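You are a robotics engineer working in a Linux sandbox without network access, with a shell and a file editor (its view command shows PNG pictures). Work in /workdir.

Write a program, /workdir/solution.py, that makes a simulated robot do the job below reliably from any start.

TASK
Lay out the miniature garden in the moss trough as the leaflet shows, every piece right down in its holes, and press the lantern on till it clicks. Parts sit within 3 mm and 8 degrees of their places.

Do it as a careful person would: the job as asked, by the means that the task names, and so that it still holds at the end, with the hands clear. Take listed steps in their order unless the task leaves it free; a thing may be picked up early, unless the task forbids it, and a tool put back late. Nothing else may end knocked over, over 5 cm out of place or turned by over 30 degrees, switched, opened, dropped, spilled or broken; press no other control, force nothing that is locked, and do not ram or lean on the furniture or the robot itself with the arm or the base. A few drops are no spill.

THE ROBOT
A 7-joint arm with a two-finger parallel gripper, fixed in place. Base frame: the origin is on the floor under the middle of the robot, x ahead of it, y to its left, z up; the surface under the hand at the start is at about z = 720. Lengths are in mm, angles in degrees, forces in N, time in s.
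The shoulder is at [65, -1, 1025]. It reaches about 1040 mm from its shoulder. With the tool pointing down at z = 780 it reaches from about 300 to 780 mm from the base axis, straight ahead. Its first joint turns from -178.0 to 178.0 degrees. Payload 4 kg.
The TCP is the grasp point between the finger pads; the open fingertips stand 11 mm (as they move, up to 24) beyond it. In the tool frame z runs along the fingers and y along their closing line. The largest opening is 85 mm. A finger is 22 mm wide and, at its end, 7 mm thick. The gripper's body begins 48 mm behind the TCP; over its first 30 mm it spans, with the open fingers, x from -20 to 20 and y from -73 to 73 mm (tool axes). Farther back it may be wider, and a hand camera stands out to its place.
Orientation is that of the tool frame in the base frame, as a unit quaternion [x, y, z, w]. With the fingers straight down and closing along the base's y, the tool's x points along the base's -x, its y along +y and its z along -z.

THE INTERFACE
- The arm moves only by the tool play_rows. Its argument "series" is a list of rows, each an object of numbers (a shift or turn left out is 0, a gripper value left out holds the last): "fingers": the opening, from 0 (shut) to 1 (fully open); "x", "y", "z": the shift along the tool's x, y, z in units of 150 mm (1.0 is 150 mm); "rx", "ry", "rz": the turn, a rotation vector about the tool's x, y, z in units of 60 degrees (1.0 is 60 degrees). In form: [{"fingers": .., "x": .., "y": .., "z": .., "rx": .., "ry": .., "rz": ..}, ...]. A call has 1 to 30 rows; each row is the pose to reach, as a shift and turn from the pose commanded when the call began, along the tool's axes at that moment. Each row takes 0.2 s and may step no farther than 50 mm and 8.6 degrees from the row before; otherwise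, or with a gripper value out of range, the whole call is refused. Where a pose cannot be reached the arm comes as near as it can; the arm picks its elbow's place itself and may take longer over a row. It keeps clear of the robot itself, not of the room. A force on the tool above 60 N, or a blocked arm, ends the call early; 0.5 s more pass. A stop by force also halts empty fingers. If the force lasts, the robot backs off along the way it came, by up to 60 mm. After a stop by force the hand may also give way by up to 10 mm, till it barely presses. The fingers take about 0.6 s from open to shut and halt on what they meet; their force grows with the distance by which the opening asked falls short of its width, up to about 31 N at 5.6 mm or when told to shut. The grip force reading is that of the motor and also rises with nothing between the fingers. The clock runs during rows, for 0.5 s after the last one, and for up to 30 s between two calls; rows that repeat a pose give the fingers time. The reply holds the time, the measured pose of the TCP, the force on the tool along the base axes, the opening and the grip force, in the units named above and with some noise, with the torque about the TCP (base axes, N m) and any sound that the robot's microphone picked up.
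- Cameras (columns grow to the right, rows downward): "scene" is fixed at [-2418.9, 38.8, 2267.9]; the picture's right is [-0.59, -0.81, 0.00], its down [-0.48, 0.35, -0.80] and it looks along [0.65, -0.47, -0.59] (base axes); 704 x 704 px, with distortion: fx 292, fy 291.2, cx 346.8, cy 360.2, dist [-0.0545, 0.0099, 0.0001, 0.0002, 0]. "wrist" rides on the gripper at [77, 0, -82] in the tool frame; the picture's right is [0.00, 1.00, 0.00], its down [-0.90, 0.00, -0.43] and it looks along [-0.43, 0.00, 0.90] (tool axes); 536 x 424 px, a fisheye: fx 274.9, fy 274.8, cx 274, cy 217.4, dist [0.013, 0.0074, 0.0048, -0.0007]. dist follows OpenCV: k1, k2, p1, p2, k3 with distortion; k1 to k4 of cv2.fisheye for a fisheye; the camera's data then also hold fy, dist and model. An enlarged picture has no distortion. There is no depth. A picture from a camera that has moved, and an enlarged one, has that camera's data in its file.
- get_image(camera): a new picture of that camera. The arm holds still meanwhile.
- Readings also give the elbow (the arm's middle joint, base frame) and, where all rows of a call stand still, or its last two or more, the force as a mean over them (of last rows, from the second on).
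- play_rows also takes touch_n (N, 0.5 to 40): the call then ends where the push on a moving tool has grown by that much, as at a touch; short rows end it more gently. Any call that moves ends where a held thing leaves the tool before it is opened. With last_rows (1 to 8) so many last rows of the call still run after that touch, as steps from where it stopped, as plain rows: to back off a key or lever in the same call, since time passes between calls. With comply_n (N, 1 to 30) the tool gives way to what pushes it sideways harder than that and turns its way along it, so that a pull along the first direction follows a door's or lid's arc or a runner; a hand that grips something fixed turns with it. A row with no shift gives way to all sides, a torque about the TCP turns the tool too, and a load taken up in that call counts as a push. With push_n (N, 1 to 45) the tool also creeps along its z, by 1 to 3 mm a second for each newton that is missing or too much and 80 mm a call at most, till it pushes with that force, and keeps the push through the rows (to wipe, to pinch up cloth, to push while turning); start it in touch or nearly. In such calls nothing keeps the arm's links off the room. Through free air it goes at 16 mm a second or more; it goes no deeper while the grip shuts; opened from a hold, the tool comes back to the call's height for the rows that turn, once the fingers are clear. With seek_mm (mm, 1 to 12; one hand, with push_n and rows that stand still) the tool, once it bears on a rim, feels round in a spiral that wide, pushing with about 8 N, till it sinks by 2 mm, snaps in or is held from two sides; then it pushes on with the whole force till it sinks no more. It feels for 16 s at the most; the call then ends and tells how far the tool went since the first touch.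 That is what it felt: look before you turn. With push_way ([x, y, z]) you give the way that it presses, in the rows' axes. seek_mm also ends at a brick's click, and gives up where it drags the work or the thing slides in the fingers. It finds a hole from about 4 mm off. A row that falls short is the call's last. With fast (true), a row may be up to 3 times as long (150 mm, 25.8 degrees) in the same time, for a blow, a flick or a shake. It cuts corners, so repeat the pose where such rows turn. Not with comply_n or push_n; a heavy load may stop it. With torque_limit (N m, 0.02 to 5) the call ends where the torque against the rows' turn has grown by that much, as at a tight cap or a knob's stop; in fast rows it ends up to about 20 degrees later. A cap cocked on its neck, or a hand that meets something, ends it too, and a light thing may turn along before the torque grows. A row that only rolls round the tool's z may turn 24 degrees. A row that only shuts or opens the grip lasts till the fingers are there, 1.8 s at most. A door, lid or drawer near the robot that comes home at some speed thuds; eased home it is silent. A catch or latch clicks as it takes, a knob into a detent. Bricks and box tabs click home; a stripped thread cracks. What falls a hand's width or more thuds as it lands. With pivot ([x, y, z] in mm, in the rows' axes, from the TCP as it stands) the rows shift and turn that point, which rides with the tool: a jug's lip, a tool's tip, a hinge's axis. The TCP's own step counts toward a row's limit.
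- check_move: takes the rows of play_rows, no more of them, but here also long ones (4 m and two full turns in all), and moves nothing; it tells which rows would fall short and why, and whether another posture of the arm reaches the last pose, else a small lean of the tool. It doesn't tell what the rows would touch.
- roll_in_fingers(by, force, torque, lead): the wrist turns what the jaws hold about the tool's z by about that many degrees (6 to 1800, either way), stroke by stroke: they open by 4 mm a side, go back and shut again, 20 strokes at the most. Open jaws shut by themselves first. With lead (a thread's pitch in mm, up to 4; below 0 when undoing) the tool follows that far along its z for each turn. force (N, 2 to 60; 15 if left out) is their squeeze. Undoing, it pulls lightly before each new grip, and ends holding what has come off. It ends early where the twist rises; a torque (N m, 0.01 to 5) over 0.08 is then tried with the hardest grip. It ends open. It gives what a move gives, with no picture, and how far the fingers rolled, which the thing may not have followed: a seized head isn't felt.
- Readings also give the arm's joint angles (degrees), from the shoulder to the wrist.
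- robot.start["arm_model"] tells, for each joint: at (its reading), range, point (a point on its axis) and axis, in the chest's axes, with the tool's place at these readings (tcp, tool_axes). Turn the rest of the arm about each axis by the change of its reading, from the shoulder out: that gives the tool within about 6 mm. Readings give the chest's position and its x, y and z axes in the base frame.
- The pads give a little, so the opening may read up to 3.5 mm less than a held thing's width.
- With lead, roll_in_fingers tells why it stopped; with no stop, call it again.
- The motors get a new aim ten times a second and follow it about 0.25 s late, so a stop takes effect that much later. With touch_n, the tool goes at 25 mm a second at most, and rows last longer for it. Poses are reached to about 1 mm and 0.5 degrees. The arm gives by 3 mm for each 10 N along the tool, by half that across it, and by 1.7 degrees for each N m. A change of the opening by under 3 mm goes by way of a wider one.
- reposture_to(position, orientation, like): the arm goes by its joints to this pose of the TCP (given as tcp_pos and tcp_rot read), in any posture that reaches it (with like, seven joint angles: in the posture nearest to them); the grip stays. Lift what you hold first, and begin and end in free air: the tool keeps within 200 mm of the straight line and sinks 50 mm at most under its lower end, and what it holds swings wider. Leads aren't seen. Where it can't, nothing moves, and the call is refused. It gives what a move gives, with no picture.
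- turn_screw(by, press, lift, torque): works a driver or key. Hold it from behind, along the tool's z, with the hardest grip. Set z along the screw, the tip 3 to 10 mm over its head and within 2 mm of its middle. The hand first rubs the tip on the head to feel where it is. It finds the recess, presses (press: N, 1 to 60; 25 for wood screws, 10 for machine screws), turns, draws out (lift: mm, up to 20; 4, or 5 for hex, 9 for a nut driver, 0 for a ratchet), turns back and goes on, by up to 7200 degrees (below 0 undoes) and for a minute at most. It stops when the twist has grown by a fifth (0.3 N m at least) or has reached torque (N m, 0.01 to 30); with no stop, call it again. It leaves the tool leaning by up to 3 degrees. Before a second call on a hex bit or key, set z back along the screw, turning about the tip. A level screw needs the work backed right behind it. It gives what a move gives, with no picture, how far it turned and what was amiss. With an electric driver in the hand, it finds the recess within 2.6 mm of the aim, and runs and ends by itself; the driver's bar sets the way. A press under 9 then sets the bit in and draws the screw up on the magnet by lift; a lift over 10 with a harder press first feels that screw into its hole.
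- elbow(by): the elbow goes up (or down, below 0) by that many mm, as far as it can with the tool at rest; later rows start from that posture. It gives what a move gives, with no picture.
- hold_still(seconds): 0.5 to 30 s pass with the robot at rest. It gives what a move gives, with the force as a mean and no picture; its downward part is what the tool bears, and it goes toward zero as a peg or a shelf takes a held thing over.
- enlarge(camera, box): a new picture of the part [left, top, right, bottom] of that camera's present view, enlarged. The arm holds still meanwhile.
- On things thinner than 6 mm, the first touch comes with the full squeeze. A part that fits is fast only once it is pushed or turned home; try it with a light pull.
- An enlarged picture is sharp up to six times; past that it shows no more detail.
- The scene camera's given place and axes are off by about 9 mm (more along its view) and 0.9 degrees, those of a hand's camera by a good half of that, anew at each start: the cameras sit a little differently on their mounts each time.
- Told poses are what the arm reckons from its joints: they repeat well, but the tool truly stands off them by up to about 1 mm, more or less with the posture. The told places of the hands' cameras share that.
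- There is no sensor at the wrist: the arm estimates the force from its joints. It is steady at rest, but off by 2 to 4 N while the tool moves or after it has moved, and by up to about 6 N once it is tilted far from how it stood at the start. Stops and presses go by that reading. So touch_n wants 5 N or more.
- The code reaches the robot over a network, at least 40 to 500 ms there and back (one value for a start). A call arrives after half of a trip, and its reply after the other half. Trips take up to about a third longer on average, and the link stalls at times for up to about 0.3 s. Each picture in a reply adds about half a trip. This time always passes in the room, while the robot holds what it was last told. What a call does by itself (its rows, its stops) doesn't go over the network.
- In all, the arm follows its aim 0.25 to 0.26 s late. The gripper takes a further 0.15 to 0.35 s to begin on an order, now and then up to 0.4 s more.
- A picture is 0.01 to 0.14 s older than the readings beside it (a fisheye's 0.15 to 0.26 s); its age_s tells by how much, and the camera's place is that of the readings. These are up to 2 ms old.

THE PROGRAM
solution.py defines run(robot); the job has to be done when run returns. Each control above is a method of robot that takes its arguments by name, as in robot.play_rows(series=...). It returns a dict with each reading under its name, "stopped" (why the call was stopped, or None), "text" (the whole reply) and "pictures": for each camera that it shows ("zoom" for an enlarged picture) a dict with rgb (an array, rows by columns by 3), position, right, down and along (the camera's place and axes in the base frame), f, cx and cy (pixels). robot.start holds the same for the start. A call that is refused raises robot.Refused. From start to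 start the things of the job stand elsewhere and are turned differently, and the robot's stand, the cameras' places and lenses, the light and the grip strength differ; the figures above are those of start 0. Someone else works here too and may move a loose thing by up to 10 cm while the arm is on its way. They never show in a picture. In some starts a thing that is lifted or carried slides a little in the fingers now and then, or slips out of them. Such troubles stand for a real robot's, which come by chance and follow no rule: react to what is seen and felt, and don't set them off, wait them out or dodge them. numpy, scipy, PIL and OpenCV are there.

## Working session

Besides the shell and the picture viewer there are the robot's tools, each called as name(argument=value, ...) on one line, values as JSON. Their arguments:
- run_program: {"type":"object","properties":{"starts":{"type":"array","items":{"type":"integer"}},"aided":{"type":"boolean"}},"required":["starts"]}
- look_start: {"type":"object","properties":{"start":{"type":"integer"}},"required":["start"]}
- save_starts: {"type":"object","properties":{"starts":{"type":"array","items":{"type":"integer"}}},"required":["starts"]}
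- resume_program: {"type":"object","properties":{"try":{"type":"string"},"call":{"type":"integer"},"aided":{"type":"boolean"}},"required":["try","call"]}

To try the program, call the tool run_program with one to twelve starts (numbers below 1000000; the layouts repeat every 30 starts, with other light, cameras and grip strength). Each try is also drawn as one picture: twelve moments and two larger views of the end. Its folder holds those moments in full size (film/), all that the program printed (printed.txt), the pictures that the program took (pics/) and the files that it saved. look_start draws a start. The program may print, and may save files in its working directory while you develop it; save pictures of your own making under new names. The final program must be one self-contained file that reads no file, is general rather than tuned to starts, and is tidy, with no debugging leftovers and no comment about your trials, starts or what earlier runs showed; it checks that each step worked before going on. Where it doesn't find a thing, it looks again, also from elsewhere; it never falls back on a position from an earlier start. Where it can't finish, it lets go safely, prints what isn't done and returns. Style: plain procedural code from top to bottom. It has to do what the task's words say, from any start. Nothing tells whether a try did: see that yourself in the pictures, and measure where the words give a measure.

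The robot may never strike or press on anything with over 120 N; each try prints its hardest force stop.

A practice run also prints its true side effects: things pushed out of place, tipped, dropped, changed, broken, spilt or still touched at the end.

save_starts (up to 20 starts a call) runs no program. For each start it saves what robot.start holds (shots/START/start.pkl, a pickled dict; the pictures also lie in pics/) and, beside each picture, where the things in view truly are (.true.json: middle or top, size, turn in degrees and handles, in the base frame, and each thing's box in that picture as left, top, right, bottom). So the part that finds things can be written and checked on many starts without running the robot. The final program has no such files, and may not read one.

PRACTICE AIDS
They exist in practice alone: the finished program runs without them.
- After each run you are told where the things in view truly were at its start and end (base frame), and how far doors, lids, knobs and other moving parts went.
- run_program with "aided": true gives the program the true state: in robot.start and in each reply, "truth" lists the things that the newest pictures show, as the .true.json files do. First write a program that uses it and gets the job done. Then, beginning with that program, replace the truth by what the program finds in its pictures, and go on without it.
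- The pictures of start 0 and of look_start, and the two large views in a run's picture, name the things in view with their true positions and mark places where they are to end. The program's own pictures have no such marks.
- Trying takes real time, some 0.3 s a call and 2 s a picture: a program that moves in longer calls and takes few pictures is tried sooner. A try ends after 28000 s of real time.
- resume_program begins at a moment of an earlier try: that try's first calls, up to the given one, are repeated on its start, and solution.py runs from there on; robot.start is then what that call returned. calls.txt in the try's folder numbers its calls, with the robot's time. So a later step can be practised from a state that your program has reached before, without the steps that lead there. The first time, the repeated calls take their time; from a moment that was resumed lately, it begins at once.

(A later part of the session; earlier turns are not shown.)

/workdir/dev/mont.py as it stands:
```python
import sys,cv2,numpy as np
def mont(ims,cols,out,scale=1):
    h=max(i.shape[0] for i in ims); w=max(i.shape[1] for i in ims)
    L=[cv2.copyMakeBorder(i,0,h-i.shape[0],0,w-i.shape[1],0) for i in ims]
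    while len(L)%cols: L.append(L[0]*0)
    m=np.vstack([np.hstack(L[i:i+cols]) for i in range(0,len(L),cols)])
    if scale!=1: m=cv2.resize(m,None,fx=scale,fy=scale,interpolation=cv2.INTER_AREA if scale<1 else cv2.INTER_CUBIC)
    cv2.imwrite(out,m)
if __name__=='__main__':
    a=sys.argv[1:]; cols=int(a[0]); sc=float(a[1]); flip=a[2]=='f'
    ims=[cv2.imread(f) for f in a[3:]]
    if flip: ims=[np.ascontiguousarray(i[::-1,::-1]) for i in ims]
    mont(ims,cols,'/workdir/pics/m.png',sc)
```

```bash
cd /workdir; cat src/f_search.py; cat dev/build.py; cat dev/S
```

```text
# ---------------------------------------------------------------- finding the pieces

SIGHTS = directions(110)
TILES = [np.array([-side * x, side * 130, RACK]) for side in SIDES for x in (-350, -120, 120, 350)]


def even_picks(weights, count):
    total = np.cumsum(weights)
    picks = np.searchsorted(total, (np.arange(count) + 0.5) / count * total[-1])
    return picks, total[-1] / count / weights[picks]


@lru_cache(None)
def sketches(kind):
    """For each direction of sight, a few points of the piece's faces and edges that show, and what they stand for."""
    solid, table = solid_of(kind), []
    step = solid["radius"] / 16
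    for sight in SIGHTS:
        eye = solid["middle"] + 260 * sight
        grid = apply(pose(solid["middle"], frame_along(sight, (0.5, 0.7, 0.4))),
                     level_grid((0, 0), solid["radius"], step, 0).reshape(-1, 3))
        depth, colour, _ = cast(solid, eye, grid)
        hit = np.argsort(colour, kind="stable")[(colour < 0).sum():]
        picks, areas = even_picks(np.bincount(colour[hit])[colour[hit]] ** -0.5, 44)
        hit = hit[picks]
        index = visible_edges(solid, eye)
        lengths = 1.5 * solid["weight"][index] * length(np.cross(solid["tangent"][index], sight))
        index = index[even_picks(lengths, 52)[0]]
        table.append((np.r_[eye + (grid[hit] - eye) * depth[hit, None], solid["edge"][index]].T,
                      solid["tangent"][index].T, colour[hit],
                      np.r_[areas * step ** 2, np.full(len(index), EDGE_WORTH * lengths.sum() / len(index))]))
    return [np.float32(column) for column in zip(*table)]


def edge_maps(patch):
    """For eight directions, how near each pixel is to a clear edge that runs that way."""
    gx, gy = slopes(patch)
    xx, xy, yy = [cv2.resize(np.einsum("ijk,ijk->ij", a, b), patch["depth"].shape, interpolation=cv2.INTER_AREA)
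                  for a, b in ((gx, gx), (gx, gy), (gy, gy))]
    maps = []
    for c, s, _ in np.float32(turn_about(2, np.arange(8) * 22.5)[:, :, 0]):
        along = abs(c * c * xx + 2 * c * s * xy + s * s * yy)
        rise = np.maximum(np.sqrt(abs(xx + yy - along)) - 1.5 * np.sqrt(along), 0)
        near = rise / (rise + 0.04)
        for _ in range(3):
            near = np.maximum(near, 0.72 * cv2.dilate(near, None))
        maps.append(near - 0.25)
    return maps


def rough_scores(kind, frames, patches, stacks):
    """A quick stand-in for judging the piece in each of many poses."""
    points, tangents, colours, weights = sketches(kind)
    total = 0
    for patch, stack in zip(patches, stacks):
        local = np.float32(inverse(patch["camera"]) @ frames)
        rotation, size = local[:, :3, :3], len(patch["depth"])
        eyes = -(local[:, None, :3, 3] @ rotation)[:, 0] - solid_of(kind)["middle"]
        sight = (eyes @ SIGHTS.T).argmax(1)
        seen = rotation @ points[sight] + local[:, :3, 3:]
        pixels = np.clip(seen[:, :2] * (np.float32(patch["f"]) / seen[:, 2:]) + size / 2, 0, size - 1).astype(np.int32)
        pixels = pixels[:, 1] * size + pixels[:, 0]
        along = rotation @ tangents[sight]
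        heading = (np.arctan2(along[:, 1], along[:, 0]) * (8 / np.pi) + 8.5).astype(np.int32) & 7
        layer = np.concatenate([colours[sight].astype(np.int32) + 8, heading], 1)
        shown = seen[:, 2] < patch["depth"].take(pixels)
        total = total + (stack.take(layer * size * size + pixels) * weights[sight] * shown).sum(1)
    return total


def pose_gap(kind, a, b):
    """Distance and angle between two poses of a piece, its symmetry set aside."""
    middle = solid_of(kind)["middle"]
    turns = turn_vector(a[:3, :3].T @ b[:3, :3] @ turn_about(2, SYMMETRY[kind]))
    angle = angle_between(a[:3, 2], b[:3, 2]) if kind in ROUND else length(turns).min()
    return length(apply(a, middle) - apply(b, middle)), angle


def likely_poses(kind, spot, patches):
    """Tries the piece near the spot in all attitudes and improves on the best by random steps."""
    solid, random = solid_of(kind), np.random.default_rng(0)
    stacks = [np.array(edge_maps(patch) + [evidence(patch, c) if c in solid["colours"] else patch["depth"] * 0
                                           for c in range(solid["colours"].max() + 1)]) for patch in patches]
    keys = np.isin(solid["skin_colour"], [COLOUR_INDEX[name] for name in KEY_COLOURS[kind]])
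    pivot = solid["skin"][keys].mean(0)
    rotations = Rotation.random(400 if kind in ROUND else 900, random).as_matrix()
    rotations[:24] = turn_about(2, np.arange(24) * 15.0)
    frames = pose(spot - rotations @ pivot, rotations)
    stages = (900, 3, 6, 6, 5), (250, 6, 7, 3, 9), (70, 9, 10, 1.6, 6), (30, 8, 12, 0.7, 2.5)
    for keep, rounds, trials, shift, swing in stages:
        frames = frames[:keep]
        for _ in range(rounds):
            tried = np.repeat(frames, trials, 0)
            steps = random.normal(size=(len(tried), 6)) * random.uniform(0.2, 1.3, (len(tried), 2)).repeat(3, 1)
            steps[::trials] = 0
            rotations = turn(steps[:, 3:] * swing) @ tried[:, :3, :3]
            tried = pose(tried[:, :3, 3] + steps[:, :3] * shift + (tried[:, :3, :3] - rotations) @ pivot, rotations)
            scores = rough_scores(kind, tried, patches, stacks).reshape(-1, trials)
            frames = tried[np.arange(len(scores)) * trials + scores.argmax(1)][np.argsort(-scores.max(1))]
    distinct = []
    for frame in frames:
        if len(distinct) < 4 and all(np.greater(pose_gap(kind, frame, other), (6, 20)).any() for other in distinct):
            distinct.append(frame)
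    return distinct


def look_alikes(kind, frame):
    """The pose turned by quarters and halves about the piece's own axes."""
    middle = solid_of(kind)["middle"]
    spins = [] if kind in ROUND else [(0, 0, angle) for angle in (90, 180, 270) if angle not in SYMMETRY[kind]]
    return [frame @ nudged(np.eye(4), np.r_[0, 0, 0, swing], middle) for swing in spins + [(180, 0, 0)]]


def best_fit(kind, frames, patches):
    solid = solid_of(kind)
    return max((judge(solid, fit_edges(solid, frame, patches, (3.5, 2.2, 1.3)), patches) for frame in frames),
               key=lambda fit: fit["total"])


def convincing(kind, fit):
    """The bridge has nearly the colour of the board, so its colours count for less."""
    enough = 0.55 if kind == "bridge" else 0.8
    return fit["area"] > 80 and (fit["edges"] > 0.55 or fit["edges"] > 0.22 and fit["colour"] + fit["edges"] > enough)


def views_of(views, spot, count):
    """The views that show the spot best."""
    ratings = []
    for view in views:
        scale = view["f"] / length(view["camera"][:3, 3] - spot)
        pixel = project(view, spot)
        margin = min(pixel.min(), (view["rgb"].shape[1::-1] - pixel).min()) / scale
        eye, target = apply(inverse(view["tool"]), [view["camera"][:3, 3], spot])
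        hidden = cast(hand_solid(round(view["gap"])), eye, target[None])[0][0] < 1
        ratings.append(scale * min(margin + 10, 45) * (not hidden))
    return [views[i] for i in np.argsort(ratings)[::-1][:count] if ratings[i] > 0]


def fit_from(job, piece, views, frame):
    """The piece's pose in the best three of the views, starting from the given one."""
    solid = solid_of(piece["kind"])
    spot = apply(frame, solid["middle"])
    patches = patches_round(job, views_of(views, spot, 3), spot, solid["radius"] + 10, piece)
    return best_fit(piece["kind"], [frame], patches)


def search_at(job, piece, views, spot, guesses=()):
    """The best pose of the piece near the spot; None if nothing there is like it, or something else is there."""
    kind = piece["kind"]
    patches = patches_round(job, views_of(views, spot, 3), spot, 1.3 * solid_of(kind)["radius"] + 16, piece)
    if not patches:
        return None
    fit = best_fit(kind, likely_poses(kind, spot, patches) + list(guesses), patches)
    middle = apply(fit["pose"], solid_of(kind)["middle"])
    if fit["colour"] < 0.05 or distance(job["room"], middle)[0] < -4 or not is_free(job, piece, middle, 8):
        return None
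    return best_fit(kind, [fit["pose"]] + look_alikes(kind, fit["pose"]), patches)


def wide_patches(job, views):
    """One patch for all that each view shows of the bench."""
    patches = []
    for view in views:
        eye = view["camera"][:3, 3]
        ray = view["camera"][:3, :3] @ unit(np.r_[np.array(view["rgb"].shape[1::-1]) / 2 - view["centre"], view["f"]])
        reach = (eye[2] - BOARD) / max(-ray[2], 0.4)
        radius = min(reach * len(view["rgb"]) / 2 / view["f"], 190)
        patches += patches_round(job, [view], eye + ray * reach, radius, None)
    return patches


def likely_spots(kind, patches, taken):
    """Spots above the ground where the patches show much of the piece's colours, best first."""
    size = solid_of(kind)["radius"]
    ranges = np.arange(-460, 461, 6.0), np.arange(-255, 331, 6.0), np.arange(728, 812, 9.0)
    grid = np.stack(np.meshgrid(*ranges), -1).reshape(-1, 3)
    votes, voters = np.zeros(len(grid)), np.zeros(len(grid))
    for patch in patches:
        colours = np.max([evidence(patch, COLOUR_INDEX[name]) for name in KEY_COLOURS[kind]], axis=0)
        colours = np.clip(colours - 0.2, 0, 1) * (patch["depth"] > 2)
        for piece in taken:
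            outline = cv2.convexHull(np.int32(project(patch, apply(piece["pose"], solid_of(piece["kind"])["corners"]))))
            cv2.fillConvexPoly(cv2.polylines(colours, [outline], True, 0, 4), outline, 0)
        if "grid" not in patch:
            shown = np.flatnonzero(in_sight(patch, grid))
            patch["grid"] = shown, tuple(project(patch, grid[shown]).round().astype(int).T[::-1])
        shown, pixels = patch["grid"]
        votes[shown] += np.sqrt(cv2.GaussianBlur(colours, (0, 0), size / 4)[pixels])
        voters[shown] += 1
    votes, spots = votes / (voters + 0.7), []
    while len(spots) < 4 and votes.max() > 0.08:
        spots.append(grid[votes.argmax()])
        votes[length(grid - spots[-1]) < size + 20] = 0
    return spots


def rack_poses(kind):
    if kind in RACK_POCKETS:
        return [pose(RACK_POCKETS[kind])]
    return [pose((x, y, RACK - PEG)) for x, y in RACK_SLOTS.get(kind, ())]


def is_free(job, piece, spot, room):
    return all(length(middle_of(other) - spot) > room for other in others(job, piece))


def find_pieces(job, views):
    """Looks in the views for every piece whose place is not known: first in the racks, then everywhere."""
    order = list(KEY_COLOURS)
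    missing = sorted((p for p in job["pieces"] if p["pose"] is None), key=lambda p: order.index(p["kind"]))
    for piece in missing:
        kind = piece["kind"]
        for home in rack_poses(kind):
            if piece["pose"] is None and is_free(job, piece, apply(home, solid_of(kind)["middle"]), 10):
                fit = fit_from(job, piece, views, home)
                if convincing(kind, fit) and np.less(pose_gap(kind, fit["pose"], home), (3.5, 7)).all():
                    piece["pose"] = fit["pose"]
    patches = wide_patches(job, views)
    for piece in missing:
        kind, fits = piece["kind"], []
        for spot in likely_spots(kind, patches, others(job)) if piece["pose"] is None else ():
            fit = search_at(job, piece, views, spot)
            log("  spot", kind, spot, fit and (round(fit["total"]), round(fit["area"]), round(float(fit["colour"]), 2), round(float(fit["edges"]), 2)))  # DEV
            if fit is not None and convincing(kind, fit):
                fits.append(fit)
                if fit["edges"] > 0.45 and fit["colour"] > 0.55:
                    break
        if fits:
            piece["pose"] = max(fits, key=lambda fit: fit["colour"] + 2 * fit["edges"])["pose"]


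def find_leaflet(patches):
    """The pose of the standing leaflet, from the line where its white front meets the bench; None if unclear."""
    grid = level_grid((100, 200), 400, 2, BENCH)
    white = seen = 0
    for patch in patches:
        lighter = likelihood(patch["looks"], COLOUR_INDEX["white"]) > likelihood(patch["looks"], COLOUR_INDEX["bench"])
        shown = in_sight(patch, grid.reshape(-1, 3) + 3 * UP).reshape(grid.shape[:2])
        white, seen = white + sample(np.float32(lighter), project(patch, grid)) * shown, seen + shown
    white, best = np.float32(white / (seen + 1e-3)), (0.6, None)
    for heading in range(-20, 21):
        frame = pose((100, 200, BENCH), turn_about(2, heading))
        turned = apply(frame, level_grid((0, 0), 400, 2, 0)[170:260])
        strip = cv2.blur(sample(white, (turned - grid[0, 0])[..., :2] / 2), (209, 3), borderType=cv2.BORDER_CONSTANT)
        step = strip[4:] - strip[:-4]
        if step.max() > best[0]:
            best = step.max(), pose(turned[2:-2].reshape(-1, 3)[step.argmax()], frame[:3, :3]) @ pose((0, 96.5, 0))
    return best[1]


def read_room(job, views):
    """Takes the colour of the light and the place of the leaflet from views of the whole bench."""
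    job["tint"] = np.median([patch["light"] for patch in wide_patches(job, views[::2])], axis=0)[1:]
    job["tent"] = find_leaflet(wide_patches(job, views[len(views) // 2:]))
    tent = job["tent"]  # DEV
    log("tent", None if tent is None else (tent[:3, 3], turn_vector(tent[:3, :3])[2]), job["tint"])  # DEV
    set_room(job)


def survey(job):
    views = [view for tile in TILES for view in look_round(job, tile, 145, 330, 23)]
    read_room(job, views)
    find_pieces(job, views)


def grounded(job, kind, frame):
    """The pose, set right on the ground if it is within a hair of it."""
    gap = distance(job["room"], apply(frame, outline_points(kind, 2.5))).min()
    return shifted(frame, -gap * UP) if abs(gap) < 1.2 else frame


def inspect(job, piece):
    """Looks closely at where the piece was last seen and takes its pose from that; false if it is not there."""
    kind = piece["kind"]
    for _ in range(2):
        spot = middle_of(piece)
        views = look_round(job, spot, solid_of(kind)["radius"] + 40, 230, 36)
        fit = search_at(job, piece, views, spot, [piece["pose"]])
        found = fit is not None and convincing(kind, fit) and fit["edges"] > 0.38
        log("inspect", kind, found, fit and "%.2f %.2f" % (fit["colour"], fit["edges"]), fit and dev_error(job, kind, fit["pose"]))  # DEV
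        piece.update(pose=grounded(job, kind, fit["pose"]) if found else None, last_seen=spot)
        if not found or length(middle_of(piece) - spot) < 25:
            break
    return found


def locate(job, piece):
    """Makes sure of the piece's pose; if it is gone, searches outward from where it was. False if that fails."""
    if piece["pose"] is not None and inspect(job, piece):
        return True
    spot, views = np.r_[piece["last_seen"][:2], RACK], []
    for tile in [spot] + sorted(TILES, key=lambda tile: length(tile - spot)):
        views = views[-3:] + look_round(job, tile, 145, 330, 23)
        find_pieces(job, views)
        if piece["pose"] is not None and inspect(job, piece):
            return True
    print(f"{piece['kind']}: it is nowhere to be seen")
    log("SETBACK LOST", piece["kind"])  # DEV
    return False


import glob,sys,re
src=''.join(open(f).read() for f in sorted(glob.glob('/workdir/src/*.py')))
if len(sys.argv)>1 and sys.argv[1]=='final':
    src=''.join(l for l in src.splitlines(True) if '# DEV' not in l)
    open('/workdir/solution.py','w').write(src.rstrip()+'\n')
else:
    open('/workdir/dev/sol.py','w').write(src)
    if len(sys.argv)>1: open('/workdir/solution.py','w').write('import os\nos.environ["OPENBLAS_NUM_THREADS"]="1"\n'+src+open('/workdir/dev/hooks.py').read()+(open('/workdir/dev/'+sys.argv[1]).read() if sys.argv[1]!='dev' else ''))
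#!/bin/bash
# summary of runs: S prefix
for d in /workdir/runs/$1*; do echo "== $(basename $d) $(grep -c '\] plan' $d/log.txt) plans; $(grep END $d/log.txt | sed 's/  */ /g')"; grep -E "SETBACK|HIDDEN|STOPPED| seek |ANYHOW|MOVED|untangle True|FINAL \w+ False|HEARD.*thud|aside" $d/log.txt | sed 's/stopped in row 8: //; s/; the commanded.*//; s/[(),]//g; s/  */ /g' | cut -c1-${W:-100} | head -${N:-14}; done
```

View /workdir/runs/018_start2002/film.png

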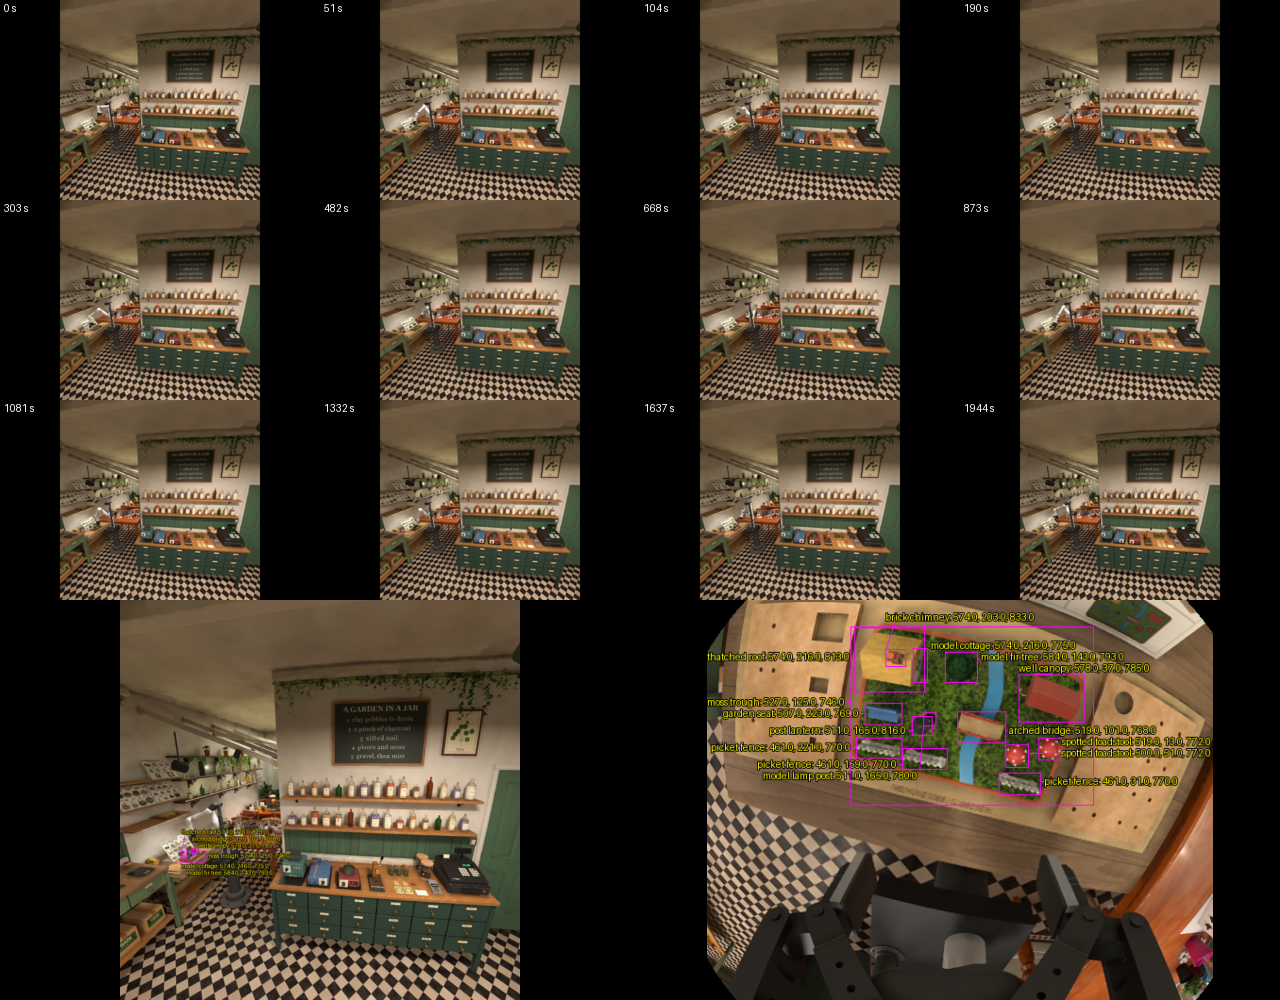

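```bash
cd /workdir; python3 dev/build.py dev; cat dev/hooks.py; for d in runs/017* runs/016*; do echo $d; grep -E "calibrated|FINAL" $d/log.txt | sed 's/  */ /g' | cut -c1-130 | head -16; done | head -120
```

```text
import pickle, time
np.set_printoptions(suppress=True, linewidth=200, precision=1, legacy="1.25")
DEV = {"n": 0, "t0": time.time(), "truth": None, "calls": 0, "t": 0}
NAMES={'model cottage':'cottage','thatched roof':'roof','brick chimney':'chimney','post lantern':'lantern','model lamp post':'post','model fir tree':'fir','spotted toadstool':'toadstool','stone well':'well','well canopy':'canopy','arched bridge':'bridge','garden seat':'seat','picket fence':'fence'}
def dev_view(job, view, reply):
    DEV["n"] += 1; view["id"] = DEV["n"]; DEV["truth"] = reply.get("truth")
    os.makedirs("views", exist_ok=True)
    d = dict(view, rgb=cv2.imencode(".png", view["rgb"], [cv2.IMWRITE_PNG_COMPRESSION, 1])[1], truth=reply.get("truth"), kit=job["kit"], pieces=job["pieces"], held=job["held"], tint=job["tint"])
    pickle.dump(d, open("views/%03d.pkl" % DEV["n"], "wb"))
def log(*a):
    with open("log.txt", "a") as f: print("[%4.0f c%d v%d]" % (DEV["t"], DEV["calls"], DEV["n"]), " ".join(str(round(x, 2)) if isinstance(x, float) else str(x) for x in a).replace("array", ""), file=f)
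    DEV["bad"] = DEV.get("bad", 0) + (a[0] in ("SETBACK", "SETBACK LOST")) + 0.25 * (a[0] == "plan")
    if DEV["bad"] > DEV.get("most", 22) or time.time() - DEV["t0"] > 4500 or os.path.exists("/workdir/STOP") or os.path.exists("STOP"): raise KeyError("stop")
def dev_error(job, kind, frame):
    c = apply(frame, solid_of(kind)["middle"]); s = "at %s tilt %.0f" % (c.round(), angle_between(frame[:3, 2], UP))
    T = [(c - apply(inverse(job["kit"]), t["centre"]), t.get("tilt", 0)) for t in DEV["truth"] or [] if NAMES.get(t["name"]) == kind]
    return s + (" err %s true tilt %d" % min(T, key=lambda t: length(t[0])) if T else "")
def dev_mark(job):
    os.makedirs("marks", exist_ok=True)
    pickle.dump({k: v for k, v in job.items() if k not in ("robot", "reply")}, open("marks/%d.pkl" % DEV["calls"], "wb"))
def dev_resume(job):
    if job["reply"]["t"] < 1: return False
    path = open("/workdir/RESUME").read().strip(); job.update(pickle.load(open(path, "rb"))); DEV["calls"] = int(path.split("/")[-1][:-4]); return True
class Counted:
    def __init__(s, r):
        s.r = r; s.Refused = r.Refused; s.start = r.start
        if r.start["t"] > 1: s.start = dict(pickle.load(open("/workdir/shots/0/start.pkl", "rb")), **{k: v for k, v in r.start.items() if k != "pictures"})
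    def __getattr__(s, n):
        def f(**k):
            r = getattr(s.r, n)(**k); DEV["calls"] += 1; DEV["t"] = r.get("t", DEV["t"])
            with open("replies.txt", "a") as o: print(DEV["calls"], n, {a: b for a, b in k.items() if a != "series"}, len(k.get("series", [])), r["text"].replace("\n", " | ")[:900], file=o)
            if "heard" in r["text"]: log("   HEARD", r["text"].partition("heard:")[2][:60].split("\n")[0])
            if r.get("stopped") and "touch_n" not in k and "seek_mm" not in k: log("   STOPPED", r["stopped"])
            return r
        return f
real_run = run
def run(robot):
    try: real_run(Counted(robot))
    except KeyError as e:
        if "stop" not in str(e): raise
        return
    log("END real %.0f cpu %.0f rss %.0f" % (time.time() - DEV["t0"], time.process_time(), __import__("resource").getrusage(0).ru_maxrss / 1e3))
runs/017_start50
[ 37 c22 v7] calibrated 6 [-1.4 1.7 10.6 -0.9 -0.2 -0.3 -1.7 -8.2 -0.3 0.5] 0.63 [576.6 123.8 -0.3] [ -0. -0. -90.5]
[1196 c703 v177] FINAL cottage True 0.51 0.65 [-0.7 0.3 0.1] 0.45
[1196 c703 v177] FINAL roof True 0.92 0.63 [0. 0.7 0.4] 1.22
[1196 c703 v177] FINAL chimney True 0.68 0.58 [-0. 0.5 -0. ] 3.31
[1196 c703 v177] FINAL well False 0.64 0.83 [-0. -0.2 2.6] 0.57
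[1196 c703 v177] FINAL canopy True 0.78 0.63 [-0.5 1. -0.2] 0.66
[1196 c703 v177] FINAL bridge True 0.25 0.67 [-0.4 0.4 0.4] 0.35
[1196 c703 v177] FINAL fir True 0.65 0.58 [ 0. -0.2 0.3] 0.64
[1196 c703 v177] FINAL post True 0.18 0.63 [-0.4 0.2 1.2] 0.62
[1196 c703 v177] FINAL lantern True 0.46 0.61 [-0.4 0.5 -0. ] 1.22
[1196 c703 v177] FINAL toadstool True 0.65 0.67 [-0.8 0.2 0.1] 0.95
[1196 c703 v177] FINAL toadstool True 0.67 0.69 [-1.1 0.8 0.5] 0.15
[1196 c703 v177] FINAL seat True 0.75 0.62 [-0.6 0.2 0.8] 1.25
[1196 c703 v177] FINAL fence True 0.84 0.50 [-0.4 -0.4 1.1] 0.53
[1196 c703 v177] FINAL fence True 0.82 0.52 [ 0.1 -0.2 0.6] 1.18
[1196 c703 v177] FINAL fence True 0.82 0.56 [-0.3 0.9 0.6] 0.89
runs/017_start52
[ 36 c22 v7] calibrated 6 [-4.4 6.9 -2.9 0.4 -0.2 0.1 -4.4 -5.7 1.5 0. ] 0.29 [526.6 125.3 1.5] [ 0. 0. -90.]
[1403 c771 v191] FINAL cottage True 0.44 0.74 [-0.7 1. -1.1] 0.39
[1403 c771 v191] FINAL roof True 0.93 0.74 [-1. 0.9 -0.2] 0.97
[1403 c771 v191] FINAL chimney True 0.64 0.71 [-0.4 0.5 -0.5] 2.76
[1403 c771 v191] FINAL well True 0.52 0.84 [ 0.6 -1.1 0.9] 0.77
[1403 c771 v191] FINAL canopy True 0.74 0.72 [ 0. 0.6 -0.9] 0.63
[1403 c771 v191] FINAL bridge True 0.26 0.73 [ 0.2 0.2 -0.6] 0.67
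[1403 c771 v191] FINAL fir True 0.69 0.68 [ 0.4 0.7 -0.2] 0.23
[1403 c771 v191] FINAL post True 0.25 0.76 [-0.3 -0.2 -0.1] 0.17
[1403 c771 v191] FINAL lantern True 0.54 0.75 [-0.5 -0.2 -0.5] 0.32
[1403 c771 v191] FINAL toadstool True 0.67 0.75 [-0. -0.3 -0.3] 1.51
[1403 c771 v191] FINAL toadstool True 0.67 0.74 [-0. -0.5 -0.2] 2.42
[1403 c771 v191] FINAL seat True 0.76 0.73 [-0.2 0.3 -0.3] 0.67
[1403 c771 v191] FINAL fence True 0.88 0.59 [-0.4 0.3 -0.2] 0.23
[1403 c771 v191] FINAL fence True 0.89 0.58 [ 0.3 -0.4 -0.2] 0.14
[1403 c771 v191] FINAL fence True 0.87 0.58 [ 0.7 -0.2 -0.4] 0.18
runs/017_start53
[ 35 c22 v7] calibrated 6 [-1.1 2.1 -2. 0.7 0.2 0.4 0.2 3.1 0.3 -0.3] 0.29 [ 567. -319.4 0.3] [ -0. -0. -135.3]
[1212 c757 v192] FINAL cottage True 0.57 0.73 [-0.1 0.1 -0.7] 0.58
[1212 c757 v192] FINAL roof True 0.92 0.68 [-0.1 0.4 -0.2] 1.18
[1212 c757 v192] FINAL chimney True 0.66 0.65 [ 0.2 0.6 -0.1] 1.18
[1212 c757 v192] FINAL well True 0.69 0.87 [-0.3 0.3 0.3] 0.12
[1212 c757 v192] FINAL canopy True 0.78 0.68 [ 0. 0.9 -0.1] 0.36
[1212 c757 v192] FINAL bridge True 0.25 0.75 [0.1 0.1 0.7] 0.58
[1212 c757 v192] FINAL fir True 0.78 0.63 [-0.1 -0.5 0.4] 0.18
[1212 c757 v192] FINAL post True 0.17 0.73 [ 0.3 -0.6 0.6] 0.63
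[1212 c757 v192] FINAL lantern True 0.53 0.72 [ 0.1 -0.8 0.1] 0.7
[1212 c757 v192] FINAL toadstool True 0.67 0.75 [0.1 0.1 0.1] 1.06
[1212 c757 v192] FINAL toadstool True 0.68 0.73 [ 0. -0.1 0.2] 0.52
[1212 c757 v192] FINAL seat True 0.79 0.68 [-0.4 -0.5 0.2] 1.15
[1212 c757 v192] FINAL fence True 0.86 0.61 [-0.2 -0.4 0.5] 0.55
[1212 c757 v192] FINAL fence True 0.86 0.62 [ 0.2 -0.1 0.5] 0.58
[1212 c757 v192] FINAL fence True 0.82 0.60 [0.3 0.6 0.5] 0.35
runs/017_start55
[ 36 c22 v7] calibrated 6 [ 1.4 -0.7 2.8 0.1 -0.2 0.2 0.7 0.4 -0.8 0.1] 0.33 [ 425.3 -462. -0.8] [ -0. -0. -134.9]
[1513 c786 v197] FINAL cottage True 0.57 0.72 [-0.5 0.9 0. ] 0.11
[1513 c786 v197] FINAL roof True 0.92 0.68 [-0.1 1.1 0.1] 0.37
[1513 c786 v197] FINAL chimney True 0.69 0.64 [-0. 1.3 0.3] 3.76
[1513 c786 v197] FINAL well True 0.69 0.88 [-1. -0. -0.6] 0.5
[1513 c786 v197] FINAL canopy True 0.75 0.63 [-0.1 -0. 0.1] 0.28
[1513 c786 v197] FINAL bridge True 0.25 0.69 [-0.5 0.2 0.4] 0.67
[1513 c786 v197] FINAL fir True 0.65 0.65 [-0.5 0.2 0.6] 0.14
[1513 c786 v197] FINAL post True 0.20 0.73 [-0.2 1.1 0.9] 0.49
[1513 c786 v197] FINAL lantern True 0.48 0.72 [-0.4 1. 0.5] 0.23
[1513 c786 v197] FINAL toadstool True 0.67 0.74 [-0.2 -0.4 1.2] 0.81
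[1513 c786 v197] FINAL toadstool True 0.67 0.74 [0.2 0.5 1. ] 0.43
[1513 c786 v197] FINAL seat True 0.76 0.68 [-0.3 0.6 0.3] 0.54
[1513 c786 v197] FINAL fence True 0.81 0.64 [-0.3 0.1 0.5] 0.25
[1513 c786 v197] FINAL fence True 0.86 0.64 [0.5 0.5 0.7] 0.31
[1513 c786 v197] FINAL fence True 0.81 0.62 [0.2 0.3 0.7] 0.25
runs/017_start56
[ 31 c22 v7] calibrated 6 [-4.3 -4.5 3.8 -0.1 -0.1 0.2 -4.6 3.1 -1. -0.1] 0.21 [462.3 425.9 -1. ] [ 0. 0. -45.1]
[1326 c781 v197] FINAL cottage True 0.55 0.68 [0.3 0.6 0. ] 0.43
[1326 c781 v197] FINAL roof True 0.92 0.65 [-0.6 0.8 0.1] 0.41
[1326 c781 v197] FINAL chimney True 0.68 0.62 [-0.6 0.9 0.1] 2.75
[1326 c781 v197] FINAL well True 0.63 0.85 [-0.4 0.3 0.5] 4.99
[1326 c781 v197] FINAL canopy True 0.78 0.72 [ 0.6 -0.1 0. ] 0.13
[1326 c781 v197] FINAL bridge True 0.25 0.74 [0.8 0.5 0.4] 0.35
[1326 c781 v197] FINAL fir True 0.74 0.65 [0.3 0.5 0.3] 0.22
[1326 c781 v197] FINAL post True 0.19 0.72 [0.5 0.4 1.1] 0.5
[1326 c781 v197] FINAL lantern True 0.55 0.72 [0.7 0.5 0.4] 0.53
[1326 c781 v197] FINAL toadstool True 0.66 0.77 [ 0.4 -0.2 0.6] 0.73
[1326 c781 v197] FINAL toadstool True 0.69 0.78 [-0.2 0.2 0.8] 0.4
[1326 c781 v197] FINAL seat True 0.77 0.73 [0.3 0.3 0.7] 0.84
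[1326 c781 v197] FINAL fence True 0.87 0.64 [0.8 0.2 0.5] 0.34
[1326 c781 v197] FINAL fence True 0.85 0.65 [0.6 0.6 0.6] 0.4
[1326 c781 v197] FINAL fence True 0.86 0.68 [0.1 0.4 0.7] 0.25
runs/017_start57
[ 39 c22 v7] calibrated 6 [ 0.8 5.4 -1.9 0.1 -0.1 -0.2 0.8 -5. -0.6 0.2] 0.16 [527.3 125.4 -0.6] [ 0. 0. -89.8]
[1355 c697 v177] FINAL cottage True 0.42 0.49 [ 0.7 -0.2 1.9] 0.55
[1355 c697 v177] FINAL roof True 0.93 0.67 [0.8 1.2 0.2] 0.45
[1355 c697 v177] FINAL chimney True 0.66 0.66 [0.4 0.8 0.3] 1.08
[1355 c697 v177] FINAL well True 0.67 0.84 [ 0.7 -0.1 1.8] 0.66
[1355 c697 v177] FINAL canopy True 0.77 0.68 [0.3 0.3 0.4] 0.47
[1355 c697 v177] FINAL bridge True 0.25 0.68 [ 0.6 -0.2 0.7] 0.87
[1355 c697 v177] FINAL fir True 0.69 0.64 [0.2 0.8 0.3] 0.21
[1355 c697 v177] FINAL post True 0.15 0.70 [0. 0.6 1.3] 1.01
[1355 c697 v177] FINAL lantern True 0.52 0.69 [-0.3 0.8 0.2] 0.45
[1355 c697 v177] FINAL toadstool True 0.66 0.70 [-0.4 0.1 0.5] 1.32
[1355 c697 v177] FINAL toadstool True 0.67 0.68 [-0.2 -0.3 0.4] 0.87
[1355 c697 v177] FINAL seat True 0.79 0.65 [ 0.1 -0.4 0.6] 1.72
[1355 c697 v177] FINAL fence True 0.86 0.54 [-0.3 0.9 1. ] 0.68
[1355 c697 v177] FINAL fence True 0.88 0.54 [0.1 0.9 0.8] 0.96
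[1355 c697 v177] FINAL fence True 0.85 0.55 [ 0.2 -0.3 0.7] 0.56
runs/016_start30
[ 35 c22 v7] calibrated 6 [ 1.5 -0.9 -1.4 0.2 -0.3 0.4 0. 2.2 -0.1 -0.1] 0.1 [461. 354.7 -0.1] [ 0. 0. -45.]
[1463 c784 v196] FINAL cottage True 0.57 0.80 [ 0.4 0.2 -0.2] 0.39
[1463 c784 v196] FINAL roof True 0.93 0.74 [ 0.2 0.8 -0.2] 0.18
[1463 c784 v196] FINAL chimney True 0.70 0.72 [ 0.7 1.1 -0.1] 2.49
[1463 c784 v196] FINAL well True 0.69 0.89 [ 0.8 0.3 -0. ] 0.24
[1463 c784 v196] FINAL canopy True 0.74 0.74 [ 0.1 -0.1 -0. ] 0.16
[1463 c784 v196] FINAL bridge True 0.24 0.78 [0. 0. 0.3] 0.56
[1463 c784 v196] FINAL fir True 0.64 0.69 [-0.4 0.5 0.4] 0.11
[1463 c784 v196] FINAL post True 0.25 0.78 [-0. 0.1 0.2] 0.34
[1463 c784 v196] FINAL lantern True 0.49 0.78 [-0. 0.1 0.1] 0.23
[1463 c784 v196] FINAL toadstool True 0.67 0.79 [ 0.1 -0.3 0.4] 0.25
[1463 c784 v196] FINAL toadstool True 0.67 0.80 [-0.5 0.1 0.4] 0.24
[1463 c784 v196] FINAL seat True 0.78 0.74 [-0. 0.5 0.1] 0.47
[1463 c784 v196] FINAL fence True 0.83 0.68 [-0.6 0.2 0.1] 0.16
[1463 c784 v196] FINAL fence True 0.85 0.67 [0.4 0.5 0.2] 0.04
[1463 c784 v196] FINAL fence True 0.79 0.70 [ 0.3 -0.1 0.4] 0.43
runs/016_start31
```

run_program(starts=[2002], aided=true)

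```text
start 2002: the program ran to its end; ended at 1423 s after 739 calls; force stops 0; side effects: none; picture: runs/019_start2002/film.png
truly, at the start (base frame, mm): model cottage middle [351.0, 352.0, 747.0], turned -179.0 degrees; stone well middle [358.0, 74.0, 736.0], turned -112.0 degrees; well canopy middle [689.0, -215.0, 737.0], turned 8.0 degrees; arched bridge middle [365.0, -87.0, 733.0], turned -114.0 degrees; model fir tree middle [691.0, 384.0, 763.0], turned -42.0 degrees; garden seat middle [443.0, 522.0, 738.0], turned -80.0 degrees; model lamp post middle [482.0, 560.0, 750.0], turned 33.0 degrees; picket fence middle [492.0, -195.0, 752.0], turned -90.0 degrees; picket fence middle [437.0, -195.0, 752.0], turned -90.0 degrees; picket fence middle [437.0, -97.0, 752.0], turned -90.0 degrees; spotted toadstool middle [432.0, -273.0, 752.0], turned -117.0 degrees; spotted toadstool middle [385.0, 7.0, 752.0], turned -113.0 degrees; thatched roof middle [527.0, 340.0, 755.0], turned -90.0 degrees; brick chimney middle [442.0, 340.0, 751.0], turned -90.0 degrees; post lantern middle [417.0, 400.0, 758.0], turned -48.0 degrees; moss trough middle [527.0, 125.0, 746.0], turned -90.0 degrees
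truly, at the end (base frame, mm): model cottage middle [574.0, 216.0, 775.0], turned -90.0 degrees; stone well middle [577.0, 36.0, 764.0], turned 145.0 degrees; well canopy middle [578.0, 37.0, 785.0], turned -90.0 degrees; arched bridge middle [519.0, 101.0, 768.0], turned -90.0 degrees; model fir tree middle [583.0, 143.0, 793.0], turned -24.0 degrees; garden seat middle [507.0, 223.0, 769.0], turned -90.0 degrees; model lamp post middle [512.0, 165.0, 780.0], turned 22.0 degrees; picket fence middle [461.0, 221.0, 770.0], turned -89.0 degrees; picket fence middle [461.0, 159.0, 770.0], turned -89.0 degrees; picket fence middle [461.0, 31.0, 770.0], turned 91.0 degrees; spotted toadstool middle [499.0, 51.0, 772.0], turned -116.0 degrees; spotted toadstool middle [519.0, 13.0, 772.0], turned -106.0 degrees; thatched roof middle [574.0, 216.0, 813.0], turned -90.0 degrees; brick chimney middle [574.0, 203.0, 833.0], turned -90.0 degrees; post lantern middle [512.0, 165.0, 816.0], turned 138.0 degrees; moss trough middle [527.0, 125.0, 746.0], turned -90.0 degrees
All pieces are in place.
The lantern clicked.
```

```bash
cd /workdir; grep -E "calibrated|FINAL|PLACED|MOVED|SETBACK" runs/019_start2002/log.txt | sed 's/  */ /g' | cut -c1-140; grep inspect runs/019_start2002/log.txt | sed 's/  */ /g' | cut -c1-140 | head -50
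```

```text
[ 38 c22 v7] calibrated 6 [ 5.8 -3.3 -10.5 0.2 -0.2 -1. 1.9 4.5 -0.7 1.1] 0.58 [527. 125.9 -0.7] [ 0. 0. -88.9]
[ 246 c136 v40] PLACED cottage [0.8 1.9 0.9] 0.31
[ 306 c171 v49] PLACED roof [-0.1 2.1 -0.2] 0.33
[ 377 c208 v58] PLACED chimney [-0.4 2. -0.2] 1.3
[ 448 c243 v67] PLACED well [ 2.1 -1.7 0.4] 0.12
[ 573 c306 v81] PLACED canopy [ 1.2 -1.3 0.4] 0.32
[ 707 c368 v95] PLACED bridge [ 0.1 -0.2 1. ] 0.61
[ 775 c404 v104] PLACED fir [1.6 0.5 0.6] 0.25
[ 839 c438 v113] PLACED post [0.3 0.9 0.7] 0.08
[ 908 c475 v122] PLACED lantern [0. 1.5 0.9] 0.02
[ 977 c511 v131] PLACED toadstool [ 0.6 -2.5 1.3] 0.07
[1046 c547 v140] PLACED toadstool [-0.2 -0.8 1. ] 0.43
[1170 c609 v154] PLACED seat [0.2 1.2 0.3] 0.55
[1244 c647 v163] PLACED fence [-1.1 1.8 0.6] 0.71
[1309 c682 v172] PLACED fence [-0.6 0.4 0.2] 0.48
[1388 c719 v181] PLACED fence [-0.7 -2.4 0.3] 0.64
[1416 c737 v187] FINAL cottage True 0.51 0.64 [-0.2 1.6 -0.1] 0.4
[1416 c737 v187] FINAL roof True 0.91 0.58 [-0.6 1.9 0.2] 0.25
[1416 c737 v187] FINAL chimney True 0.53 0.47 [-1.4 1.3 0.4] 4.47
[1416 c737 v187] FINAL well True 0.65 0.89 [ 0.7 -0.5 -0.1] 0.32
[1416 c737 v187] FINAL canopy True 0.79 0.58 [ 0.5 -0.8 0.2] 0.41
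[1416 c737 v187] FINAL bridge True 0.22 0.64 [0. 0.5 0.4] 0.83
[1416 c737 v187] FINAL fir True 0.64 0.57 [0.6 1.5 0.6] 0.8
[1416 c737 v187] FINAL post True 0.22 0.64 [0.7 1.8 0.6] 1.04
[1416 c737 v187] FINAL lantern True 0.45 0.57 [0.5 1.7 0.4] 0.12
[1416 c737 v187] FINAL toadstool True 0.66 0.72 [ 0.6 -1.6 0.6] 0.3
[1416 c737 v187] FINAL toadstool True 0.67 0.72 [ 0.2 -0.8 0.7] 0.3
[1416 c737 v187] FINAL seat True 0.77 0.64 [0.1 1.1 0.3] 0.45
[1416 c737 v187] FINAL fence True 0.83 0.62 [0.2 1.2 0.5] 0.69
[1416 c737 v187] FINAL fence True 0.84 0.62 [0.7 1.1 0.5] 0.54
[1416 c737 v187] FINAL fence True 0.83 0.64 [ 0.4 -1.3 0.5] 0.79
[ 180 c107 v34] inspect cottage True 0.86 0.59 at [-230. -172. 747.] tilt 0 err [-0.4 -0.5 -0.5] true tilt 0
[ 246 c136 v40] inspect cottage True 0.74 0.60 at [-89. 48. 776.] tilt 0 err [-1. -1.1 0.2] true tilt 0
[ 265 c146 v43] inspect roof True 0.89 0.60 at [-215. 4. 755.] tilt 0 err [-0.8 -0.6 -0.4] true tilt 0
[ 306 c171 v49] inspect roof True 0.91 0.62 at [-90. 48. 813.] tilt 0 err [-0.9 -0.6 -0.9] true tilt 0
[ 320 c180 v52] inspect chimney True 0.62 0.58 at [-216. -81. 751.] tilt 1 err [-0.6 0. -0.2] true tilt 0
[ 377 c208 v58] inspect chimney True 0.64 0.53 at [-77. 48. 833.] tilt 1 err [-1.2 -0.5 -0.9] true tilt 0
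[ 399 c218 v61] inspect well True 0.73 0.52 at [ 48. -170. 736.] tilt 0 err [-0.5 -0.3 -0.4] true tilt 0
[ 448 c243 v67] inspect well True 0.66 0.71 at [ 90. 48. 764.] tilt 0 err [-0.8 0.2 -0.2] true tilt 0
[ 464 c254 v70] inspect canopy True 0.79 0.65 at [343. 155. 737.] tilt 74 err [-1.2 0.1 -0.4] true tilt 74
[ 522 c280 v75] inspect canopy True 0.73 0.60 at [271. 6. 756.] tilt 75 err [-0.8 0. -0.6] true tilt 75
[ 573 c306 v81] inspect canopy True 0.62 0.60 at [ 89. 49. 786.] tilt 0 err [-0.6 -0.5 0.2] true tilt 0
[ 598 c317 v84] inspect bridge True 0.50 0.58 at [ 209. -167. 733.] tilt 91 err [-0.9 -0.4 -0.9] true tilt 91
[ 651 c341 v89] inspect bridge True 0.37 0.66 at [268. 6. 757.] tilt 51 err [-0.1 -0.2 -0.4] true tilt 50
[ 707 c368 v95] inspect bridge True 0.22 0.70 at [ 24. -8. 769.] tilt 0 err [-0.6 0.3 -0. ] true tilt 0
[ 723 c378 v98] inspect fir True 0.79 0.68 at [-256. 168. 764.] tilt 1 err [-1. -0.7 0.1] true tilt 0
[ 775 c404 v104] inspect fir True 0.66 0.64 at [-16. 56. 794.] tilt 0 err [-0.4 0.2 -0.1] true tilt 0
[ 790 c413 v107] inspect post True 0.51 0.59 at [-437. -38. 749.] tilt 1 err [-1.6 -1.7 -1.4] true tilt 0
[ 839 c438 v113] inspect post True 0.37 0.62 at [-40. -15. 780.] tilt 0 err [-0.2 0.2 -0.2] true tilt 0
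[ 856 c448 v116] inspect lantern True 0.64 0.68 at [-277. -105. 759.] tilt 0 err [-0.6 -0.7 -0.1] true tilt 0
[ 908 c475 v122] inspect lantern True 0.50 0.61 at [-40. -15. 817.] tilt 0 err [-0.6 -0.2 0.2] true tilt 0
[ 932 c486 v125] inspect toadstool True 0.59 0.59 at [ 116. -145. 752.] tilt 0 err [-0.3 -0.4 -0.2] true tilt 0
[ 977 c511 v131] inspect toadstool True 0.62 0.68 at [113. -11. 773.] tilt 0 err [-0.1 -0.3 0.6] true tilt 0
[1001 c522 v134] inspect toadstool True 0.60 0.59 at [ 396. -103. 752.] tilt 0 err [-0.6 -0.1 -0.5] true tilt 0
[1046 c547 v140] inspect toadstool True 0.63 0.72 at [ 74. -29. 773.] tilt 0 err [-0.5 -0.3 0.3] true tilt 0
[1063 c557 v143] inspect seat True 0.77 0.65 at [-398. -77. 738.] tilt 84 err [-0.6 -1.4 -0.9] true tilt 84
[1113 c581 v148] inspect seat True 0.73 0.64 at [-284. -78. 753.] tilt 84 err [-1. -0.8 0. ] true tilt 84
[1170 c609 v154] inspect seat True 0.73 0.60 at [-98. -19. 769.] tilt 0 err [-0.3 -0.7 -0.4] true tilt 0
[1189 c619 v157] inspect fence True 0.68 0.47 at [320. -41. 753.] tilt 0 err [-0.4 0.5 0.5] true tilt 0
[1244 c647 v163] inspect fence True 0.82 0.48 at [-97. -64. 771.] tilt 0 err [-0.7 -0.1 0.3] true tilt 0
[1264 c657 v166] inspect fence True 0.64 0.47 at [318. -96. 753.] tilt 0 err [-0.8 0. -0.1] true tilt 0
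[1309 c682 v172] inspect fence True 0.81 0.54 at [-35. -66. 771.] tilt 0 err [-0.2 -0.2 -0.1] true tilt 0
[1339 c694 v175] inspect fence True 0.60 0.42 at [220. -94. 753.] tilt 1 err [-0.7 0.3 0.3] true tilt 0
[1388 c719 v181] inspect fence True 0.82 0.49 at [ 93. -68. 771.] tilt 0 err [-0.3 -0.5 0. ] true tilt 0
```

```bash
cd /workdir; head -30 runs/018_start2002/calls.txt | cut -c1-200; head -30 runs/019_start2002/calls.txt | cut -c1-200; ls runs/018_start2002/pics | head -20; ls runs/018_start2002/pics | wc -l
```

```text
1 7.6 s reposture_to
2 9.8 s play_rows
3 10.0 s get_image
4 10.5 s enlarge
5 11.2 s check_move
6 14.8 s play_rows
7 15.1 s enlarge
8 15.9 s check_move
9 19.3 s play_rows
10 19.6 s enlarge
11 20.5 s check_move
12 23.1 s play_rows
13 23.4 s enlarge
14 24.2 s check_move
15 27.8 s play_rows
16 28.1 s enlarge
17 28.9 s check_move
18 33.1 s play_rows
19 33.4 s enlarge
20 34.1 s check_move
21 38.3 s play_rows
22 38.6 s enlarge
23 39.5 s check_move
24 42.9 s play_rows
25 43.2 s enlarge
26 43.6 s check_move
27 46.5 s play_rows
28 46.8 s enlarge
29 47.3 s check_move
30 50.9 s play_rows
1 7.5 s reposture_to
2 9.7 s play_rows
3 10.0 s get_image
4 10.4 s enlarge
5 11.2 s check_move
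6 14.6 s play_rows
7 14.9 s enlarge
8 15.6 s check_move
9 19.0 s play_rows
10 19.3 s enlarge
11 20.1 s check_move
12 22.6 s play_rows
13 23.0 s enlarge
14 23.8 s check_move
15 27.4 s play_rows
16 27.7 s enlarge
17 28.5 s check_move
18 32.6 s play_rows
19 32.9 s enlarge
20 33.6 s check_move
21 37.8 s play_rows
22 38.1 s enlarge
23 38.9 s check_move
24 42.2 s play_rows
25 42.5 s enlarge
26 43.0 s check_move
27 45.9 s play_rows
28 46.1 s enlarge
29 46.6 s check_move
30 50.2 s play_rows
000_scene.json
000_scene.png
000_wrist.json
000_wrist.png
004_wrist.json
004_wrist.png
005_zoom.json
005_zoom.png
009_zoom.json
009_zoom.png
012_zoom.json
012_zoom.png
016_zoom.json
016_zoom.png
020_zoom.json
020_zoom.png
024_zoom.json
024_zoom.png
028_zoom.json
028_zoom.png
500
```

```bash
cd /workdir; cat dev/data.py; cat runs/018_start2002/pics/005_zoom.json; echo; cat runs/018_start2002/pics/000_wrist.json; echo; ls runs | tr '\n' ' '; for d in runs/*; do echo -n "$(basename $d):$(ls $d/pics 2>/dev/null | wc -l)/$(ls $d/views 2>/dev/null | wc -l) "; done; df -h /workdir | tail -1
```

```text
import os; os.environ["OPENBLAS_NUM_THREADS"]="1"
import sys,pickle,glob,time; sys.path.insert(0,'/workdir/dev')
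import sol; from sol import *
from mont import mont
np.set_printoptions(suppress=True,linewidth=200,precision=2)
sol.log=lambda *a:None
NAMES={'model cottage':'cottage','thatched roof':'roof','brick chimney':'chimney','post lantern':'lantern','model lamp post':'post','model fir tree':'fir','spotted toadstool':'toadstool','stone well':'well','well canopy':'canopy','arched bridge':'bridge','garden seat':'seat','picket fence':'fence','miniature garden leaflet':'tent'}
def load_view(d,i):
    v=pickle.load(open(f'{d}/views/{i:03d}.pkl','rb')); v['rgb']=cv2.imdecode(v['rgb'],1); return v
def truths(vs,kit):
    out={}
    yaw=turn_vector(kit[:3,:3])[2]
    for v in vs:
        for t in v['truth'] or []:
            if t['name'] in NAMES:
                c=apply(inverse(kit),t['centre']); k=NAMES[t['name']]
                if not any(o['kind']==k and length(o['c']-c)<6 for o in out.values()): out[len(out)]=dict(kind=k,c=c,yaw=wrapped(t['yaw']-yaw),tilt=t.get('tilt',0),z=t.get('foot_top_z'))
    return list(out.values())
def rundir(s): return sorted(d for d in glob.glob(f'/workdir/runs/*_start{s}') if os.path.exists(d+'/survey.pkl'))[-1]
def dataset(s):
    d=rundir(s); ids,job=pickle.load(open(d+'/survey.pkl','rb')); vs=[load_view(d,i) for i in ids]
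    cal=[load_view(d,i) for i in range(2,ids[0])]
    for v in cal:
        v['tool']=inverse(job['kit'])@v['kit']@v['tool']; v['camera']=v['tool']@job['mount']
    job.update(pieces=[],held=None,cal=cal); return job,vs,truths(vs,job['kit'])
def bgr(v): return np.ascontiguousarray(v['rgb'][...,::-1])
def overlay(im,v,solid,T,col=(0,255,0),r=14):
    idx=visible_edges(solid,apply(inverse(T),v['camera'][:3,3]))
    for u in project(v,apply(T,solid['edge'][idx])):
        if abs(u).max()<5000: cv2.circle(im,tuple((u*16).astype(int)),r,col,-1,16,4)
    return im
{"position": [502.7, 112.6, 1109.9], "right": [0.249, -0.9686, -0.0002], "down": [-0.9655, -0.2481, -0.0786], "along": [0.0762, 0.0198, -0.9969], "f": 480.4, "cx": 290.7, "cy": 257.8, "age_s": 0.186}
{"position": [383.9, -0.8, 1131.0], "right": [-0.0037, 1.0, 0.0006], "down": [0.902, 0.0031, 0.4318], "along": [0.4318, 0.0021, -0.902], "f": 274.9, "cx": 274.0, "cy": 217.4, "fy": 274.8, "dist": [0.013, 0.0074, 0.0048, -0.0007], "model": "fisheye", "age_s": 0.188}
002_start1 004_start1 005_start18 005_start3 005_start4 005_start8 006_start4 007_start4 008_start14 008_start6 009_start0 010_start1 010_start10 010_start11 010_start12 010_start2 010_start3 010_start4 010_start5 010_start6 010_start7 010_start8 010_start9 011_start4 012_start5 012_start6 013_start11 013_start13 013_start14 013_start15 013_start16 013_start3 014_start10 014_start18 014_start2 014_start21 014_start4 014_start8 015_start10 015_start24 015_start28 015_start29 015_start5 015_start6 016_start30 016_start31 016_start37 016_start39 016_start42 016_start47 016_start49 017_start50 017_start52 017_start53 017_start55 017_start56 017_start57 018_start1001 018_start2002 018_start3003 018_start4004 018_start5005 018_start6008 019_start2002 002_start1:4/0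 004_start1:20/0 005_start18:70/0 005_start3:80/0 005_start4:92/0 005_start8:68/0 006_start4:12/0 007_start4:66/0 008_start14:94/0 008_start6:112/0 009_start0:60/27 010_start1:58/27 010_start10:60/27 010_start11:60/27 010_start12:60/27 010_start2:60/27 010_start3:60/27 010_start4:60/27 010_start5:60/27 010_start6:60/27 010_start7:60/27 010_start8:60/27 010_start9:60/27 011_start4:36/15 012_start5:1094/544 012_start6:616/305 013_start11:612/303 013_start13:410/202 013_start14:428/211 013_start15:372/183 013_start16:386/190 013_start3:380/187 014_start10:264/129 014_start18:374/184 014_start2:380/187 014_start21:416/205 014_start4:390/192 014_start8:530/262 015_start10:390/192 015_start24:360/177 015_start28:412/203 015_start29:380/187 015_start5:350/172 015_start6:370/182 016_start30:398/196 016_start31:350/172 016_start37:392/193 016_start39:360/177 016_start42:396/195 016_start47:398/196 016_start49:382/188 017_start50:378/186 017_start52:388/191 017_start53:390/192 017_start55:400/197 017_start56:400/197 017_start57:360/177 018_start1001:372/0 018_start2002:500/0 018_start3003:380/0 018_start4004:382/0 018_start5005:380/0 018_start6008:392/0 019_start2002:380/187 /dev/vda        252G  9.7G   72G  12% /
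```

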